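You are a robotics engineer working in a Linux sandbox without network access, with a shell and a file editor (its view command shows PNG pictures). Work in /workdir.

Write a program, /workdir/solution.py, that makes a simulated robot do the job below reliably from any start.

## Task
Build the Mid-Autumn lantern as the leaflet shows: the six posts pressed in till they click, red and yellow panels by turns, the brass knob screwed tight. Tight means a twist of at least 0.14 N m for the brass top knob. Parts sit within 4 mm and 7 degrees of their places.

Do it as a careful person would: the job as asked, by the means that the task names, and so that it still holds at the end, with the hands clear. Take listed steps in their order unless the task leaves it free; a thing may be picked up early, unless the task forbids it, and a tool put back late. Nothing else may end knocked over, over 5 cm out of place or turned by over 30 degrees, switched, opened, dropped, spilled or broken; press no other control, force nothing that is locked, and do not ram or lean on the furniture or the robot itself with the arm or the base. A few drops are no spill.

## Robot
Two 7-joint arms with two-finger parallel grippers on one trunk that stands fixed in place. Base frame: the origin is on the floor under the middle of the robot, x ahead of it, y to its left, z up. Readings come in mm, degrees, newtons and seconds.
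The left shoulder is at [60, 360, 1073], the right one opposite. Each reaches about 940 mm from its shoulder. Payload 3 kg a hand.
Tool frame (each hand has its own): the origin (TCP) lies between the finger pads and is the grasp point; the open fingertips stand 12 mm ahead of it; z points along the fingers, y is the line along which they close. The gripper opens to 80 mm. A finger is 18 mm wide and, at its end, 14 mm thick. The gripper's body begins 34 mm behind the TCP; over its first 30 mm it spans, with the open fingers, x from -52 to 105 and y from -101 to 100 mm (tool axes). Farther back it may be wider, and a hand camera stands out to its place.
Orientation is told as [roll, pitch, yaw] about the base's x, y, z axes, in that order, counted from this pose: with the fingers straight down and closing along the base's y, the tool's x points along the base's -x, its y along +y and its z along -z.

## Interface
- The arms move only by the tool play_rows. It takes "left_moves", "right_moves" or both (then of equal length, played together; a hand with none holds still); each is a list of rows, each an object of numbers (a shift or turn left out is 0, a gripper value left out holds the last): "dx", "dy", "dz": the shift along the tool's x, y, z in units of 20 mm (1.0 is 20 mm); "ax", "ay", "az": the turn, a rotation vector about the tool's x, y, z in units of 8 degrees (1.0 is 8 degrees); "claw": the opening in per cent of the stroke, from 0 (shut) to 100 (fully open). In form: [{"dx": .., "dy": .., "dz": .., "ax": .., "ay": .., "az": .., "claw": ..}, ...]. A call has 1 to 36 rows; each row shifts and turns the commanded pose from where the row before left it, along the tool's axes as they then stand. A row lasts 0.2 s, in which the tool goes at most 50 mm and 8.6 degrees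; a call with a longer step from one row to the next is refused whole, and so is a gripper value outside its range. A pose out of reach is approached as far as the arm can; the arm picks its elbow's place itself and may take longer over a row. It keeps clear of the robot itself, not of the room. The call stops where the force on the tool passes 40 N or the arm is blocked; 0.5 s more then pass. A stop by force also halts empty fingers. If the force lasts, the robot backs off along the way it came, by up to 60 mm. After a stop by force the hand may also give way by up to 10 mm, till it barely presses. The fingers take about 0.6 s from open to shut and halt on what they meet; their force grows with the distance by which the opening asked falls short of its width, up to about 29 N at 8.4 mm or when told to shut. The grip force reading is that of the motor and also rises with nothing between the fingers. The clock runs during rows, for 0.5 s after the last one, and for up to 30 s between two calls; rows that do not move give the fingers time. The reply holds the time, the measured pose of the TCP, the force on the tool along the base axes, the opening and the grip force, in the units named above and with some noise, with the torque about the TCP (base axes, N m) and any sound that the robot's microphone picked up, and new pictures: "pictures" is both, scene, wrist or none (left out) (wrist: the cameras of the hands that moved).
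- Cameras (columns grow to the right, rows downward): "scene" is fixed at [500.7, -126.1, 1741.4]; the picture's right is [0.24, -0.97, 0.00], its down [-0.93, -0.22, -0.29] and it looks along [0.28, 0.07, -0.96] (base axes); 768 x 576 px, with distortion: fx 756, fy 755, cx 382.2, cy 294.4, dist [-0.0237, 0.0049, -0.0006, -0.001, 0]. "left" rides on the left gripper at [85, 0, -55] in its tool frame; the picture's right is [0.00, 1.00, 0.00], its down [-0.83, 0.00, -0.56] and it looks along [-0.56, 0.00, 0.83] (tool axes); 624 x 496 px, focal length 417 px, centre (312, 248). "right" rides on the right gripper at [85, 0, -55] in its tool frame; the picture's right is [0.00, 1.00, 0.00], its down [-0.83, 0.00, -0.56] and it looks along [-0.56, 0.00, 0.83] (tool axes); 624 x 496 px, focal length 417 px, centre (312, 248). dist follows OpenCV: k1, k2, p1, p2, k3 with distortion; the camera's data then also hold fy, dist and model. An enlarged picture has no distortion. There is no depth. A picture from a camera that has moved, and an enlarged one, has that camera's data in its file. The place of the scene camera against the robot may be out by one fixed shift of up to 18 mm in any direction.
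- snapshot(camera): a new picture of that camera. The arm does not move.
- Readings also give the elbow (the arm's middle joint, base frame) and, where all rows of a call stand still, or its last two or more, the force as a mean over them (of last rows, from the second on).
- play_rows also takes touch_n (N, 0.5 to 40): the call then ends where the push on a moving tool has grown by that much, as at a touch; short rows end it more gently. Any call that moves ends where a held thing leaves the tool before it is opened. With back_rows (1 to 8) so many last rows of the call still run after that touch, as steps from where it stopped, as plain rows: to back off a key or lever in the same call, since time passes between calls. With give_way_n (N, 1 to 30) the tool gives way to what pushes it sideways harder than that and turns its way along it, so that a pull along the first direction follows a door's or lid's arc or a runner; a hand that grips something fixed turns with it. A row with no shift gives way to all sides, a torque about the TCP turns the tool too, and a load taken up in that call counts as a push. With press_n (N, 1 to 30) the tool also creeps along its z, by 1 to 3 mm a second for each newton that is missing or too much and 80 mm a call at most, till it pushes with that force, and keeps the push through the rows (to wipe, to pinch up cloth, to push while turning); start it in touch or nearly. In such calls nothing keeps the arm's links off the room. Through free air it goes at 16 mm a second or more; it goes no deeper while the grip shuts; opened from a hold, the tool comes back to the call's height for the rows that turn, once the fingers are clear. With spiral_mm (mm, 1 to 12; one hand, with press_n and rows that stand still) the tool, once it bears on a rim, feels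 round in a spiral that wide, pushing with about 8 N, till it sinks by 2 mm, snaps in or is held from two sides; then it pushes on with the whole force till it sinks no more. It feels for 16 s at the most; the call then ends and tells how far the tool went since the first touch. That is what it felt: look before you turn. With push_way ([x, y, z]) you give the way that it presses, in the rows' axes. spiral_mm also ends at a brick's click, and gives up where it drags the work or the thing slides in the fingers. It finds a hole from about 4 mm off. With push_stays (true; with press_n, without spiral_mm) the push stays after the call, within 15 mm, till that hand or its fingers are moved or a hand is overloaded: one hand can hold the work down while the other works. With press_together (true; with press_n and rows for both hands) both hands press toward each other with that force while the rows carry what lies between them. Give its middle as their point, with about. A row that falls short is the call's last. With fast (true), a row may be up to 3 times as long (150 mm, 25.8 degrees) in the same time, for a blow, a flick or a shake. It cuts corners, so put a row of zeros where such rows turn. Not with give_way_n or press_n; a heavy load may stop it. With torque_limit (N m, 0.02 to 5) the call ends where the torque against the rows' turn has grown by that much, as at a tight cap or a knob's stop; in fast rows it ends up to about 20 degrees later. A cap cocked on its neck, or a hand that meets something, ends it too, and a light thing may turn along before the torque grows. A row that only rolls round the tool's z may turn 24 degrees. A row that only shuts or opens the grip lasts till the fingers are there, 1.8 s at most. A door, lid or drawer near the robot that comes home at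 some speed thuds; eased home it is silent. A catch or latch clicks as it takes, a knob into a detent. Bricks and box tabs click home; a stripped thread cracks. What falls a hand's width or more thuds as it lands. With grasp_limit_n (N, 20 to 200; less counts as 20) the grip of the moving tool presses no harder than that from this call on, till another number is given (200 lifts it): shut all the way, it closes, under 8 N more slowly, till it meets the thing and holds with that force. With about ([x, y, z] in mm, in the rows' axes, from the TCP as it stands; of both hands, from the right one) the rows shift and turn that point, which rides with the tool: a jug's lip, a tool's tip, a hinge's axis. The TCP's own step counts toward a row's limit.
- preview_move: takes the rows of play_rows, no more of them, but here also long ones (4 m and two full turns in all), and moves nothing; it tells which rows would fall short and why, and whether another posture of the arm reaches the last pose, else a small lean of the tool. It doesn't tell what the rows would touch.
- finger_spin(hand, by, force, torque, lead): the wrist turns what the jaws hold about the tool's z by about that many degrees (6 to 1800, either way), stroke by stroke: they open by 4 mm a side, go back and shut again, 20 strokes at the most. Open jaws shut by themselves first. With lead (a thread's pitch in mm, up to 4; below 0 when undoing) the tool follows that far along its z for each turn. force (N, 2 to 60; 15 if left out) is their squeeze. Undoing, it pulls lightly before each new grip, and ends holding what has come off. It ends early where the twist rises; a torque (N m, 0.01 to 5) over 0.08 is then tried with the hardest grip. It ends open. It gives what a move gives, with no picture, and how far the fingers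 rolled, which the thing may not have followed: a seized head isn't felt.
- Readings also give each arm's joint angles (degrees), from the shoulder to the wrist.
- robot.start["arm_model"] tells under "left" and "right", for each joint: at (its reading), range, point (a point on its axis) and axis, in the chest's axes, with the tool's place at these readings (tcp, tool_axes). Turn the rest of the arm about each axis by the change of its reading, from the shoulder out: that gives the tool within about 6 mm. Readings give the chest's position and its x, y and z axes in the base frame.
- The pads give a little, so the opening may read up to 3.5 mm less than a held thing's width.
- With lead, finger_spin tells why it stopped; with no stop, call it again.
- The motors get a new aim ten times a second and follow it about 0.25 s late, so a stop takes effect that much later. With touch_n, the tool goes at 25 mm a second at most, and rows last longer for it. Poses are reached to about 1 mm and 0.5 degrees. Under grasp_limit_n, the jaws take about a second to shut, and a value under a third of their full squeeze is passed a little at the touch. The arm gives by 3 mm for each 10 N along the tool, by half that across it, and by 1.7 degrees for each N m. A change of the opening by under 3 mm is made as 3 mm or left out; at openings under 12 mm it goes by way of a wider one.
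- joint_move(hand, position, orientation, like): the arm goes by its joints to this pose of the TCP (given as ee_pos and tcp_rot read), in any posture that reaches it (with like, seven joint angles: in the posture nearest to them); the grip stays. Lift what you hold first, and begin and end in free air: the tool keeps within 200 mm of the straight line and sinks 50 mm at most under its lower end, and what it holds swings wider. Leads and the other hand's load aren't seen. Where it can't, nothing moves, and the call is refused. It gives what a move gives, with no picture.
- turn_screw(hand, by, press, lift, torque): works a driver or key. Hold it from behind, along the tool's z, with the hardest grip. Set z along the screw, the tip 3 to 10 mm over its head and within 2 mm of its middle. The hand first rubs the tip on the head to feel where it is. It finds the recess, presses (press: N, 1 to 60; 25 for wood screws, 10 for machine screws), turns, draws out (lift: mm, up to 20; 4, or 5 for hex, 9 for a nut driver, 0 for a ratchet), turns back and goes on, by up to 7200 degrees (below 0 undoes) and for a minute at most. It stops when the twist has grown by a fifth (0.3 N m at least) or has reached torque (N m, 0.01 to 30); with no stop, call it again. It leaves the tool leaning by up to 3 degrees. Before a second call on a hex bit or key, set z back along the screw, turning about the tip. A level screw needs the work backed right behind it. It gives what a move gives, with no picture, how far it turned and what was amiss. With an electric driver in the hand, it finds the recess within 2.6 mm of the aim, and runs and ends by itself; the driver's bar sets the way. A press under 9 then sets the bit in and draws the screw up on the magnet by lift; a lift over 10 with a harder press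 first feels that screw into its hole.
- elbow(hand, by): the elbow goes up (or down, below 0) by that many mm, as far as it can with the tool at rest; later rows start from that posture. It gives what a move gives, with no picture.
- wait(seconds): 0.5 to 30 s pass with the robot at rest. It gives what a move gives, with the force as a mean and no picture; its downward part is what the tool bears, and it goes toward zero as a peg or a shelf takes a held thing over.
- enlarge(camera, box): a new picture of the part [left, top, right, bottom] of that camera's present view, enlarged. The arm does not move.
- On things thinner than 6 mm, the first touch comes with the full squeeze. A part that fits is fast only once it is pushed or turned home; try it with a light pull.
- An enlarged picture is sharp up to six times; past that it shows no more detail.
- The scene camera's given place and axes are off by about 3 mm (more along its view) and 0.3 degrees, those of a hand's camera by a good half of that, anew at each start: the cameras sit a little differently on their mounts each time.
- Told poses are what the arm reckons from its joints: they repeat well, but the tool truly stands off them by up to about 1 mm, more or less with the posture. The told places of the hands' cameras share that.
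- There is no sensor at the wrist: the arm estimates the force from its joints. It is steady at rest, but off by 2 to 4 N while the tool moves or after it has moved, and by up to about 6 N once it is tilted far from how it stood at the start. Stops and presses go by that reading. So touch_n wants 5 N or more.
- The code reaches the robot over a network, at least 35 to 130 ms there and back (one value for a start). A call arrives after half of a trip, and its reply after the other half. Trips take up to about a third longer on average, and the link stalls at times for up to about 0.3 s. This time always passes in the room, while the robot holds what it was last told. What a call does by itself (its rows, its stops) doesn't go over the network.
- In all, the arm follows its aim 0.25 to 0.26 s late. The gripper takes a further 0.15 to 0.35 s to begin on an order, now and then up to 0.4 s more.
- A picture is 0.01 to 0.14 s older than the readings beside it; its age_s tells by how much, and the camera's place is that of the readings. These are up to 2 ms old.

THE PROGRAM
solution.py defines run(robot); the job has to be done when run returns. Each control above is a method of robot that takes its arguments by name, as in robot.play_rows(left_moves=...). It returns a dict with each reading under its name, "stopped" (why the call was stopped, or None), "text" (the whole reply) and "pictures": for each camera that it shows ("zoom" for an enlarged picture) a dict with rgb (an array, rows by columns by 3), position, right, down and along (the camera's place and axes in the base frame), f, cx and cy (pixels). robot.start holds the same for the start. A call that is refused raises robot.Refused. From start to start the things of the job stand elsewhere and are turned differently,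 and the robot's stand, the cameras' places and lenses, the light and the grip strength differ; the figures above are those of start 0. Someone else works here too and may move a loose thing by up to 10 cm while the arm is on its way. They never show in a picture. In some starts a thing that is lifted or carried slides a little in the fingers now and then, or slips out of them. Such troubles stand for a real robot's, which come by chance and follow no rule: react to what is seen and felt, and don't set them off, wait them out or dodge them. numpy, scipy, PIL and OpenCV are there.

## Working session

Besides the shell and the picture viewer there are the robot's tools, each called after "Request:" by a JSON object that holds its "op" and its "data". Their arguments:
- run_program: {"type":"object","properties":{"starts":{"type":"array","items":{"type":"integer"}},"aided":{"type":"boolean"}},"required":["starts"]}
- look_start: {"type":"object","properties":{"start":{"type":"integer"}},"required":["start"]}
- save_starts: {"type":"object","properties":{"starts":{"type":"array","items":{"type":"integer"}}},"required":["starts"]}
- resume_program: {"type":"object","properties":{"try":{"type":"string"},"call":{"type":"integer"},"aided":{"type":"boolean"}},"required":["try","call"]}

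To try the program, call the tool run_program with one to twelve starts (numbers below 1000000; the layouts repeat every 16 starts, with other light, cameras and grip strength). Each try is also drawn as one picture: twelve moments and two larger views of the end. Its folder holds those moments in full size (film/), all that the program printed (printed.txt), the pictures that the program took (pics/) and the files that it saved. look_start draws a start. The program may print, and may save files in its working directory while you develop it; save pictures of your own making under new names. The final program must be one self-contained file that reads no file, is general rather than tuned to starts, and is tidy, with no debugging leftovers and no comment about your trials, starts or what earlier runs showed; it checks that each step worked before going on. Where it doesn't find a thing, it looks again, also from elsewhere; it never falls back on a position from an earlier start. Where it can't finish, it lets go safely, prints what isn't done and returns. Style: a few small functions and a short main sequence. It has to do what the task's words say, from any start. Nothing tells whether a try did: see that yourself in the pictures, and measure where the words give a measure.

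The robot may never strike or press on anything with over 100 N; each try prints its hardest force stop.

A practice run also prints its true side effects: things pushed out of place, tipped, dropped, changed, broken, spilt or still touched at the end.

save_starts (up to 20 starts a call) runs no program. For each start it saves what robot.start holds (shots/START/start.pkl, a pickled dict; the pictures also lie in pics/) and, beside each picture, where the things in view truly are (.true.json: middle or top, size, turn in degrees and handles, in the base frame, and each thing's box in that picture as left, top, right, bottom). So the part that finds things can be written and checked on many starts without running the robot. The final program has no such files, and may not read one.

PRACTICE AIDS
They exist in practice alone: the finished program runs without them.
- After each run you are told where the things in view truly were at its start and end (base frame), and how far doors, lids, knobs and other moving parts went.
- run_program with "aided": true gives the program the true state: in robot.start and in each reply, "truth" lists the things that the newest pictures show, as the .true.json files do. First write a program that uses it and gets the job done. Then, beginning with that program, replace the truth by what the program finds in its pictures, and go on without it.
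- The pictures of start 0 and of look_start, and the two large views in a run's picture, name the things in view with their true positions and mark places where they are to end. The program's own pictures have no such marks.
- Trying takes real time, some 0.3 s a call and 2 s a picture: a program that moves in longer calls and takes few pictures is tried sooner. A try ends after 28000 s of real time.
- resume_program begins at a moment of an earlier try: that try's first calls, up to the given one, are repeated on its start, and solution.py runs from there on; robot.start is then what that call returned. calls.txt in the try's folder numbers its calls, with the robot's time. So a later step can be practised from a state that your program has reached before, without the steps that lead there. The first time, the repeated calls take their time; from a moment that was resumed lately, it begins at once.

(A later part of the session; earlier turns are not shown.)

View /workdir/runs/002_start0/z0.png

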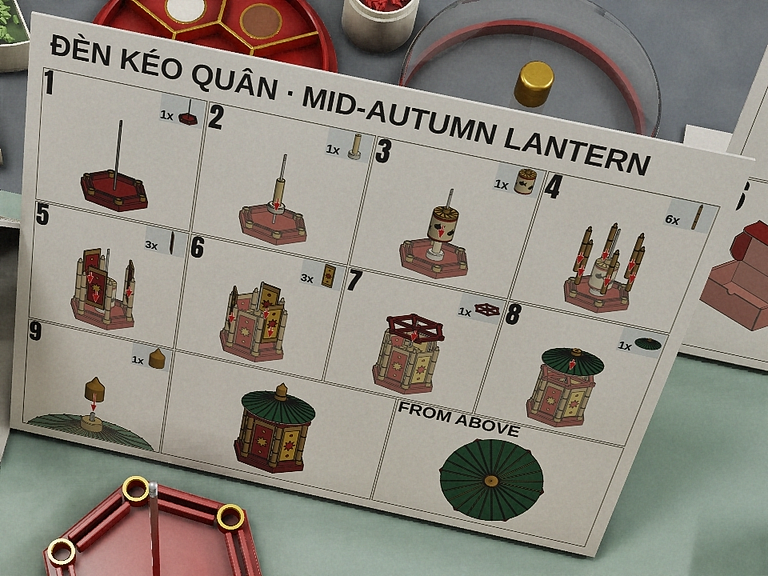

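View /workdir/runs/002_start0/z1.png

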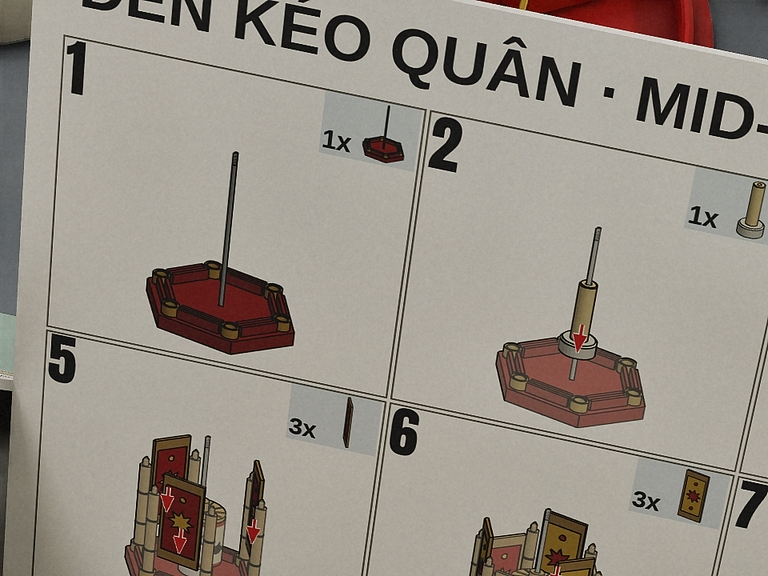

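View /workdir/runs/002_start0/z2.png

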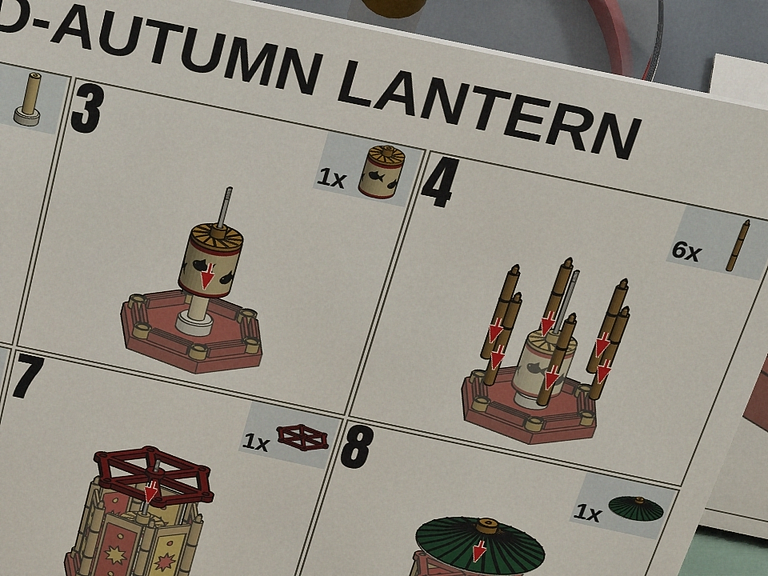

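View /workdir/runs/002_start0/z3.png

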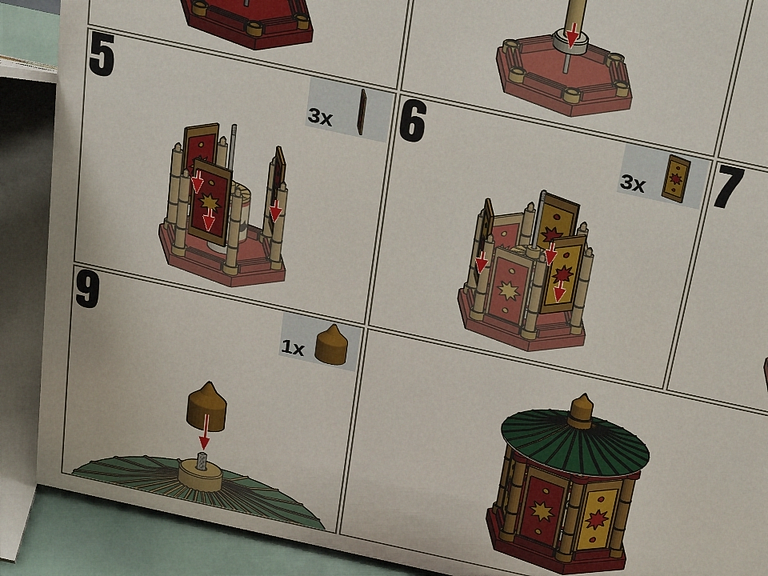

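View /workdir/runs/002_start0/z4.png

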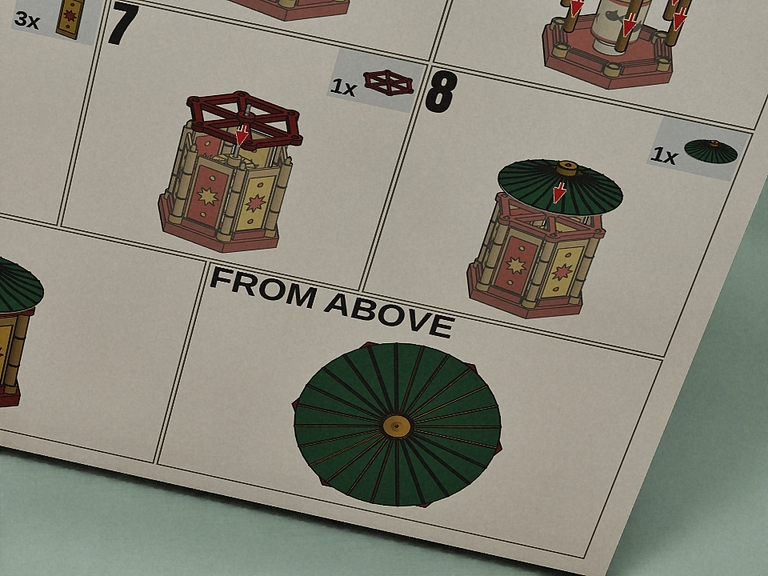

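View /workdir/runs/002_start0/z5.png

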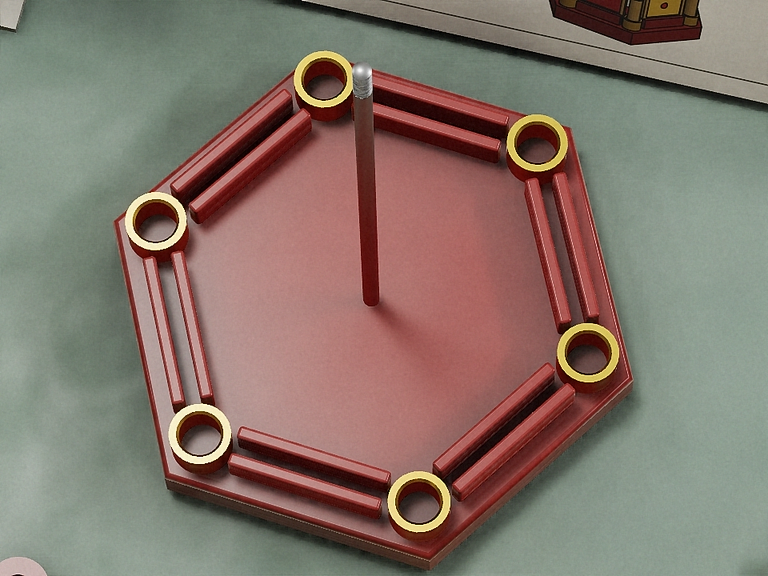

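View /workdir/runs/002_start0/z8.png

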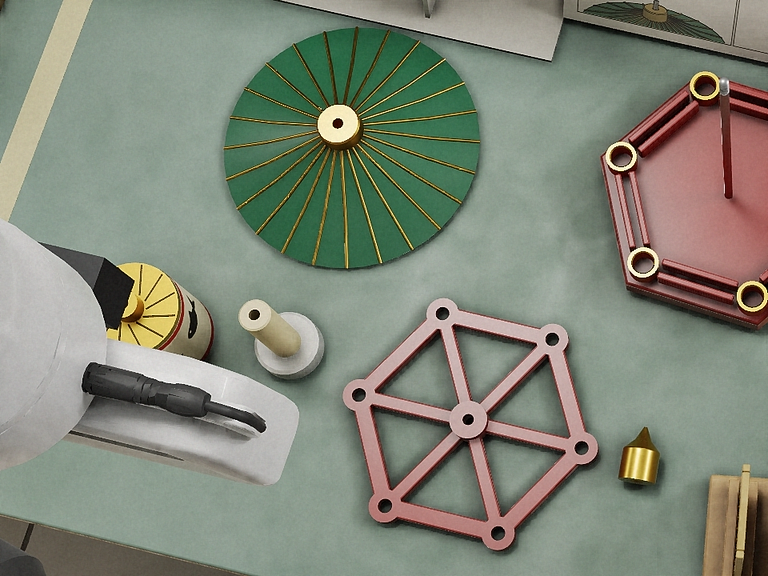

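```bash
cd /workdir; mkdir -p tmp; cat > tmp/sheet.py <<'EOF'
import pickle, numpy as np, json
from PIL import Image
for g in range(4):
    ims=[]
    for s in range(4*g,4*g+4):
        d=pickle.load(open(f'shots/{s}/start.pkl','rb'))
        ims.append(d['pictures']['scene']['rgb'])
    Image.fromarray(np.vstack([np.hstack(ims[:2]),np.hstack(ims[2:])])).save(f'tmp/sheet{g}.png')
for s in range(16):
    d=pickle.load(open(f'shots/{s}/start.pkl','rb'))
    print('---',s,d['left_ee_pos'],d['left_tcp_rot'],d['right_ee_pos'],d['right_tcp_rot'],d['chest position'],d['pictures']['scene']['position'],d['pictures']['scene']['along'],d['pictures']['scene']['f'],d['pictures']['left']['f'],d['pictures']['right']['f'])
    seen={}
    for c in ['scene','left','right']:
        for t in json.load(open(f'shots/{s}/pics/000_{c}.true.json'))['things']:
            seen[(t['name'],tuple(t['centre']))]=t
    o={}
    for k,t in sorted(seen.items()):
        o.setdefault(k[0],[]).append((*[int(v) for v in t['centre']],int(t['yaw']))+((tuple(t['size']),t['tilt']) if 'knob' in k[0] else ()))
    for k,v in o.items(): print('  ',k,v)
print(d['arm_model'])
print({k:v for k,v in d['pictures']['scene'].items() if k!='rgb'})
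EOF
python3 tmp/sheet.py
```

```text
--- 0 [585.2, 182.7, 988.2] [0.0, 0.0, 0.0] [507.0, -311.5, 1057.6] [0.0, 0.0, 0.0] [-0.0, 0.2, 1073.1] [ 500.7 -126.1 1741.4] [ 0.2834  0.0685 -0.9566] 756.0 416.7 416.7
   bamboo post [(755, -202, 797, 3), (757, -244, 797, 3), (759, -286, 797, 3), (761, -328, 797, 3), (763, -370, 797, 3)]
   electric candle [(674, 192, 762, 8)]
   green lantern roof [(805, 195, 741, -90)]
   lantern base [(824, -41, 822, -94)]
   red silk panel [(626, -97, 790, 9), (632, -132, 790, 9), (638, -169, 790, 9)]
   shadow drum [(664, 267, 759, 13)]
   six-sided top frame [(655, 75, 727, -90)]
   yellow silk panel [(644, -207, 790, 9), (650, -244, 790, 9), (657, -284, 790, 9)]
--- 1 [675.4, 165.4, 1011.2] [0.0, 0.0, 0.0] [545.5, -288.9, 995.3] [0.0, 0.0, 0.0] [0.1, 0.1, 1072.9] [ 134.2 -985.9 2122.3] [ 0.3076  0.5806 -0.7539] 756.0 416.7 416.7
   bamboo post [(838, -361, 797, -4), (841, -319, 797, -4), (844, -277, 797, -4), (848, -236, 797, -4), (851, -194, 797, -4)]
   electric candle [(686, 281, 762, 160)]
   green lantern roof [(805, 195, 741, -90)]
   lantern base [(814, -40, 822, -92)]
   red silk panel [(684, -170, 790, 6), (688, -205, 790, 6), (692, -243, 790, 6)]
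   shadow drum [(609, 240, 759, 25)]
   six-sided top frame [(632, 75, 727, -88)]
   yellow silk panel [(696, -281, 790, 6), (700, -319, 790, 6), (704, -359, 790, 6)]
--- 2 [611.1, 270.5, 1064.0] [0.0, 0.0, 0.0] [344.5, -669.0, 1009.1] [-0.1, 0.0, 0.0] [0.0, 0.0, 1073.0] [ 361.2 -807.3 1652.4] [ 0.3151  0.6549 -0.6869] 743.9 416.7 416.7
   bamboo post [(853, -387, 797, -6), (857, -345, 797, -6), (861, -304, 797, -6), (866, -262, 797, -6), (870, -220, 797, -6)]
   electric candle [(680, 253, 762, -50)]
   green lantern roof [(805, 145, 741, -90)]
   lantern base [(812, -80, 822, -90)]
   red silk panel [(649, -254, 790, -21), (663, -219, 790, -21), (676, -186, 790, -21)]
   shadow drum [(757, 324, 759, -176)]
   six-sided top frame [(616, 107, 727, -159)]
   yellow silk panel [(606, -363, 790, -21), (621, -325, 790, -21), (635, -290, 790, -21)]
--- 3 [629.6, 289.2, 960.4] [0.0, 0.0, 0.0] [358.3, -655.4, 1030.0] [0.0, 0.0, 0.0] [0.0, 0.0, 1072.9] [ 436.8 -841.5 1636.8] [ 0.21    0.6832 -0.6994] 756.0 416.7 416.7
   bamboo post [(822, -357, 797, -14), (832, -316, 797, -14), (842, -275, 797, -14), (853, -235, 797, -14), (863, -194, 797, -14)]
   electric candle [(596, 238, 762, -6)]
   green lantern roof [(805, 195, 741, -90)]
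   lantern base [(817, -45, 822, -87)]
   red silk panel [(703, -289, 790, -19), (715, -253, 790, -19), (727, -219, 790, -19)]
   shadow drum [(672, 384, 759, 96)]
   six-sided top frame [(640, 90, 727, -80)]
   yellow silk panel [(665, -399, 790, -19), (678, -361, 790, -19), (690, -325, 790, -19)]
--- 4 [570.2, 181.2, 1057.5] [0.0, 0.0, 0.0] [586.0, -231.3, 1043.9] [0.0, 0.0, 0.0] [0.1, -0.1, 1073.0] [ 551.4 -684.9 1443.2] [ 0.2529  0.6841 -0.6842] 684.6 416.7 416.7
   bamboo post [(832, -360, 797, -11), (839, -319, 797, -11), (847, -278, 797, -11), (855, -237, 797, -11), (863, -195, 797, -11)]
   electric candle [(783, 384, 762, -22)]
   green lantern roof [(805, 195, 741, -90)]
   lantern base [(815, -23, 822, -92)]
   red silk panel [(653, -211, 790, -19), (665, -175, 790, -19), (676, -141, 790, -19)]
   shadow drum [(655, 227, 759, -7)]
   six-sided top frame [(628, 50, 727, 6)]
   yellow silk panel [(615, -321, 790, -19), (628, -283, 790, -19), (640, -247, 790, -19)]
--- 5 [555.5, 276.0, 1039.9] [0.0, 0.0, 0.0] [658.6, -205.9, 964.9] [0.0, 0.0, 0.0] [-0.1, -0.3, 1073.0] [ 494.4  273.  1691.2] [ 0.2422 -0.2486 -0.9378] 607.0 416.7 416.7
   bamboo post [(750, -140, 797, 30), (771, -176, 797, 30), (792, -212, 797, 30), (813, -249, 797, 30), (834, -285, 797, 30)]
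   electric candle [(632, 411, 762, -35)]
   green lantern roof [(805, 245, 741, -90)]
   lantern base [(802, 35, 822, -86)]
   red silk panel [(635, -212, 790, 0), (635, -174, 790, 0), (636, -138, 790, 0)]
   shadow drum [(747, 374, 759, -13)]
   six-sided top frame [(635, 139, 727, 92)]
   yellow silk panel [(635, -328, 790, 0), (635, -288, 790, 0), (635, -250, 790, 0)]
--- 6 [568.3, 170.5, 1030.0] [0.0, 0.0, 0.0] [518.5, -338.9, 1022.3] [0.0, 0.0, -0.1] [-0.0, 0.1, 1073.1] [  46.3 -850.8 1690.1] [ 0.5223  0.5419 -0.6584] 756.0 416.7 416.7
   bamboo post [(792, -435, 797, 0), (792, -393, 797, 0), (792, -351, 797, 0), (792, -309, 797, 0), (792, -267, 797, 0)]
   electric candle [(618, 82, 762, 127)]
   green lantern roof [(805, 95, 741, -90)]
   lantern base [(818, -138, 822, -92)]
   red silk panel [(664, -344, 790, -18), (676, -308, 790, -18), (687, -274, 790, -18)]
   shadow drum [(612, 216, 759, 99)]
   six-sided top frame [(652, -44, 727, -90)]
   yellow silk panel [(628, -454, 790, -18), (641, -416, 790, -18), (653, -380, 790, -18)]
--- 7 [530.9, 155.7, 1030.8] [0.0, 0.1, 0.0] [338.7, -673.6, 995.5] [0.0, 0.0, 0.0] [-0.1, -0.2, 1073.0] [ 445.3 -888.1 1602.5] [ 0.2301  0.701  -0.6751] 700.2 416.7 416.7
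   bamboo post [(841, -221, 797, 0), (842, -347, 797, 0), (842, -305, 797, 0), (842, -263, 797, 0), (843, -389, 797, 0)]
   electric candle [(586, 184, 762, 128)]
   green lantern roof [(805, 145, 741, -90)]
   lantern base [(822, -95, 822, -85)]
   red silk panel [(667, -301, 790, 17), (677, -335, 790, 17), (688, -372, 790, 17)]
   shadow drum [(718, 284, 759, 148)]
   six-sided top frame [(631, 47, 727, -86)]
   yellow silk panel [(699, -408, 790, 17), (710, -445, 790, 17), (721, -483, 790, 17)]
--- 8 [623.1, 270.5, 1015.0] [0.0, 0.0, 0.0] [620.3, -240.7, 1031.5] [0.0, 0.0, 0.0] [0.0, 0.0, 1073.0] [ 226.9 -909.7 2170.3] [ 0.2883  0.5533 -0.7815] 756.0 416.7 416.7
   bamboo post [(767, -213, 797, 8), (773, -255, 797, 8), (779, -296, 797, 8), (785, -338, 797, 8), (792, -380, 797, 8)]
   electric candle [(617, 229, 762, 157)]
   green lantern roof [(790, 192, 741, -83)]
   lantern base [(821, -21, 822, -85)]
   red silk panel [(667, -126, 790, 5), (670, -162, 790, 5), (673, -200, 790, 5)]
   shadow drum [(741, 347, 759, 46)]
   six-sided top frame [(610, 50, 727, 93)]
   yellow silk panel [(677, -238, 790, 5), (680, -275, 790, 5), (683, -315, 790, 5)]
--- 9 [494.0, 164.8, 1026.5] [0.0, 0.0, 0.0] [573.0, -307.9, 1029.6] [0.0, 0.0, 0.0] [0.1, -0.2, 1073.1] [   53.1 -1273.3  1786.1] [ 0.4065  0.736  -0.5413] 756.0 416.7 416.7
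   bamboo post [(762, -216, 797, 22), (778, -255, 797, 22), (793, -294, 797, 22), (809, -333, 797, 22), (825, -372, 797, 22)]
   electric candle [(693, 316, 762, 148)]
   green lantern roof [(805, 195, 741, -90)]
   lantern base [(820, -20, 822, -89)]
   red silk panel [(654, -243, 790, -7), (659, -205, 790, -7), (664, -170, 790, -7)]
   shadow drum [(639, 410, 759, 101)]
   six-sided top frame [(655, 75, 727, -90)]
   yellow silk panel [(639, -358, 790, -7), (644, -318, 790, -7), (649, -281, 790, -7)]
--- 10 [629.3, 284.0, 1059.5] [0.0, 0.0, 0.0] [446.9, -738.0, 1011.0] [-0.1, 0.0, 0.0] [0.0, 0.1, 1073.0] [  215.  -1000.9  1941.1] [ 0.3019  0.6354 -0.7107] 756.0 416.7 416.7
   bamboo post [(822, -179, 797, 2), (823, -221, 797, 2), (824, -263, 797, 2), (825, -305, 797, 2), (826, -347, 797, 2)]
   electric candle [(624, 165, 762, 69)]
   green lantern roof [(805, 195, 741, -90)]
   lantern base [(822, -39, 822, -91)]
   red silk panel [(649, -221, 790, 18), (660, -255, 790, 18), (672, -291, 790, 18)]
   shadow drum [(714, 381, 759, -73)]
   six-sided top frame [(643, 35, 727, -82)]
   yellow silk panel [(684, -327, 790, 18), (695, -363, 790, 18), (708, -401, 790, 18)]
--- 11 [550.8, 182.4, 962.3] [0.1, 0.0, 0.1] [636.8, -270.5, 1057.3] [0.0, 0.0, 0.0] [-0.1, -0.0, 1072.9] [ 120.3 -921.4 1602.2] [ 0.4666  0.6142 -0.6365] 756.0 416.7 416.7
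   bamboo post [(786, -250, 797, 8), (791, -292, 797, 8), (797, -334, 797, 8), (802, -375, 797, 8), (808, -417, 797, 8)]
   electric candle [(662, 142, 762, -82)]
   green lantern roof [(805, 145, 741, -90)]
   lantern base [(816, -74, 822, -90)]
   red silk panel [(671, -324, 790, -10), (677, -287, 790, -10), (683, -251, 790, -10)]
   shadow drum [(666, 279, 759, 52)]
   six-sided top frame [(652, 19, 727, -88)]
   yellow silk panel [(651, -439, 790, -10), (658, -399, 790, -10), (664, -362, 790, -10)]
--- 12 [483.5, 176.1, 1031.3] [0.1, 0.1, 0.0] [599.8, -196.2, 1058.3] [-0.1, 0.1, 0.5] [-0.0, 0.2, 1073.1] [ 397.9 -808.8 1757.8] [ 0.2829  0.6288 -0.7243] 756.0 416.7 416.7
   bamboo post [(747, -154, 797, 9), (753, -195, 797, 9), (759, -237, 797, 9), (766, -278, 797, 9), (772, -320, 797, 9)]
   electric candle [(784, 406, 762, 96)]
   green lantern roof [(805, 245, 741, -90)]
   lantern base [(797, 20, 822, -89)]
   red silk panel [(599, -195, 790, -2), (600, -157, 790, -2), (601, -121, 790, -2)]
   shadow drum [(628, 359, 759, 5)]
   six-sided top frame [(626, 141, 727, -97)]
   yellow silk panel [(594, -311, 790, -2), (595, -271, 790, -2), (597, -233, 790, -2)]
--- 13 [581.1, 219.1, 963.4] [0.0, 0.0, 0.1] [585.5, -200.9, 1005.1] [0.0, 0.1, -0.1] [0.1, -0.0, 1072.9] [ -200.4 -1077.7  1691.9] [ 0.5778  0.6378 -0.5094] 756.0 416.7 416.7
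   bamboo post [(768, -162, 797, 1), (769, -246, 797, 1), (769, -204, 797, 1), (770, -288, 797, 1), (771, -330, 797, 1)]
   electric candle [(668, 238, 762, -3)]
   green lantern roof [(805, 195, 741, -90)]
   lantern base [(819, -35, 822, -88)]
   red silk panel [(658, -117, 790, 3), (660, -153, 790, 3), (662, -191, 790, 3)]
   shadow drum [(723, 336, 759, 1)]
   six-sided top frame [(637, 107, 727, -98)]
   yellow silk panel [(664, -229, 790, 3), (665, -267, 790, 3), (667, -307, 790, 3)]
--- 14 [602.3, 116.6, 972.2] [0.0, 0.1, -0.2] [582.0, -357.5, 1044.6] [0.0, 0.0, 0.0] [0.2, -0.0, 1072.9] [  135.  -1365.1  1758.1] [ 0.3382  0.7551 -0.5617] 756.0 416.7 416.7
   bamboo post [(832, -446, 797, -1), (832, -404, 797, -1), (833, -362, 797, -1), (834, -320, 797, -1), (834, -278, 797, -1)]
   electric candle [(603, 127, 762, -150)]
   green lantern roof [(794, 113, 741, -89)]
   lantern base [(802, -133, 822, -77)]
   red silk panel [(647, -321, 790, 24), (661, -353, 790, 24), (677, -388, 790, 24)]
   shadow drum [(717, 260, 759, -53)]
   six-sided top frame [(617, -48, 727, 86)]
   yellow silk panel [(692, -423, 790, 24), (708, -457, 790, 24), (724, -494, 790, 24)]
--- 15 [603.9, 276.6, 1031.1] [0.0, -0.1, 0.0] [448.5, -737.5, 966.4] [0.0, 0.0, 0.0] [0.1, 0.0, 1073.1] [ 390.4 -879.3 1626.1] [ 0.2634  0.7207 -0.6412] 756.0 416.7 416.7
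   bamboo post [(848, -177, 797, 5), (851, -218, 797, 5), (855, -260, 797, 5), (858, -302, 797, 5), (862, -344, 797, 5)]
   electric candle [(593, 334, 762, -112)]
   green lantern roof [(805, 195, 741, -90)]
   lantern base [(792, -46, 822, -85)]
   red silk panel [(670, -253, 790, -11), (677, -216, 790, -11), (684, -181, 790, -11)]
   shadow drum [(701, 400, 759, 46)]
   six-sided top frame [(608, 165, 727, -165)]
   yellow silk panel [(647, -367, 790, -11), (655, -328, 790, -11), (662, -290, 790, -11)]
{'left': {'at': [5.71, 2.73, 3.04, 121.34, -0.2, 55.83, 8.9], 'range': [[-164.0, 164.0], [-99.0, 99.0], [-164.0, 164.0], [6.0, 174.0], [-164.0, 164.0], [-33.0, 179.0], [-209.0, 119.0]], 'point': [[60.0, 360.0, 0.0], [60.0, 360.0, 0.0], [75.0, 358.5, 315.6], [156.4, 346.0, 311.7], [516.4, 290.2, 165.0], [516.4, 290.2, 165.0], [603.6, 276.7, 58.1]], 'axis': [[0.0, 0.0, -1.0], [0.0995, 0.995, 0.0], [-0.0474, 0.0047, -0.9989], [0.152, 0.9884, -0.0025], [-0.8185, 0.1273, 0.5602], [0.1539, 0.9881, 0.0003], [-0.0017, -0.0001, 1.0]], 'slides': [False, False, False, False, False, False, False], 'tcp': [603.8, 276.7, -41.9], 'tool_axes': [[-1.0, -0.0007, -0.0017], [-0.0007, 1.0, 0.0001], [0.0017, 0.0001, -1.0]]}, 'right': {'at': [-41.0, 6.52, -3.22, 126.97, 0.51, 46.46, -44.52], 'range': [[-164.0, 164.0], [-99.0, 99.0], [-164.0, 164.0], [6.0, 174.0], [-164.0, 164.0], [-33.0, 179.0], [-209.0, 119.0]], 'point': [[60.0, -360.0, 0.0], [60.0, -360.0, 0.0], [87.1, -383.5, 314.0], [145.8, -440.7, 304.6], [385.4, -675.5, 100.2], [385.4, -675.5, 100.2], [448.2, -737.3, -6.7]], 'axis': [[0.0, 0.0, 1.0], [0.656, 0.7548, 0.0], [0.0857, -0.0745, 0.9935], [0.6971, 0.7169, -0.0064], [0.5172, -0.509, -0.6881], [0.7015, 0.7127, 0.0001], [0.0008, -0.0008, -1.0]], 'slides': [False, False, False, False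, False, False, False], 'tcp': [448.3, -737.4, -106.7], 'tool_axes': [[-1.0, 0.0004, -0.0008], [0.0004, 1.0, -0.0008], [0.0008, -0.0008, -1.0]]}}
{'position': array([ 390.4, -879.3, 1626.1]), 'right': array([ 0.9392, -0.3433,  0.    ]), 'down': array([-0.2201, -0.6023, -0.7673]), 'along': array([ 0.2634,  0.7207, -0.6412]), 'f': 756.0, 'cx': 382.2, 'cy': 294.4, 'fy': 755.0, 'dist': array([-0.0237,  0.0049, -0.0006, -0.001 ,  0.    ]), 'model': 'radial', 'age_s': 0.045}
```

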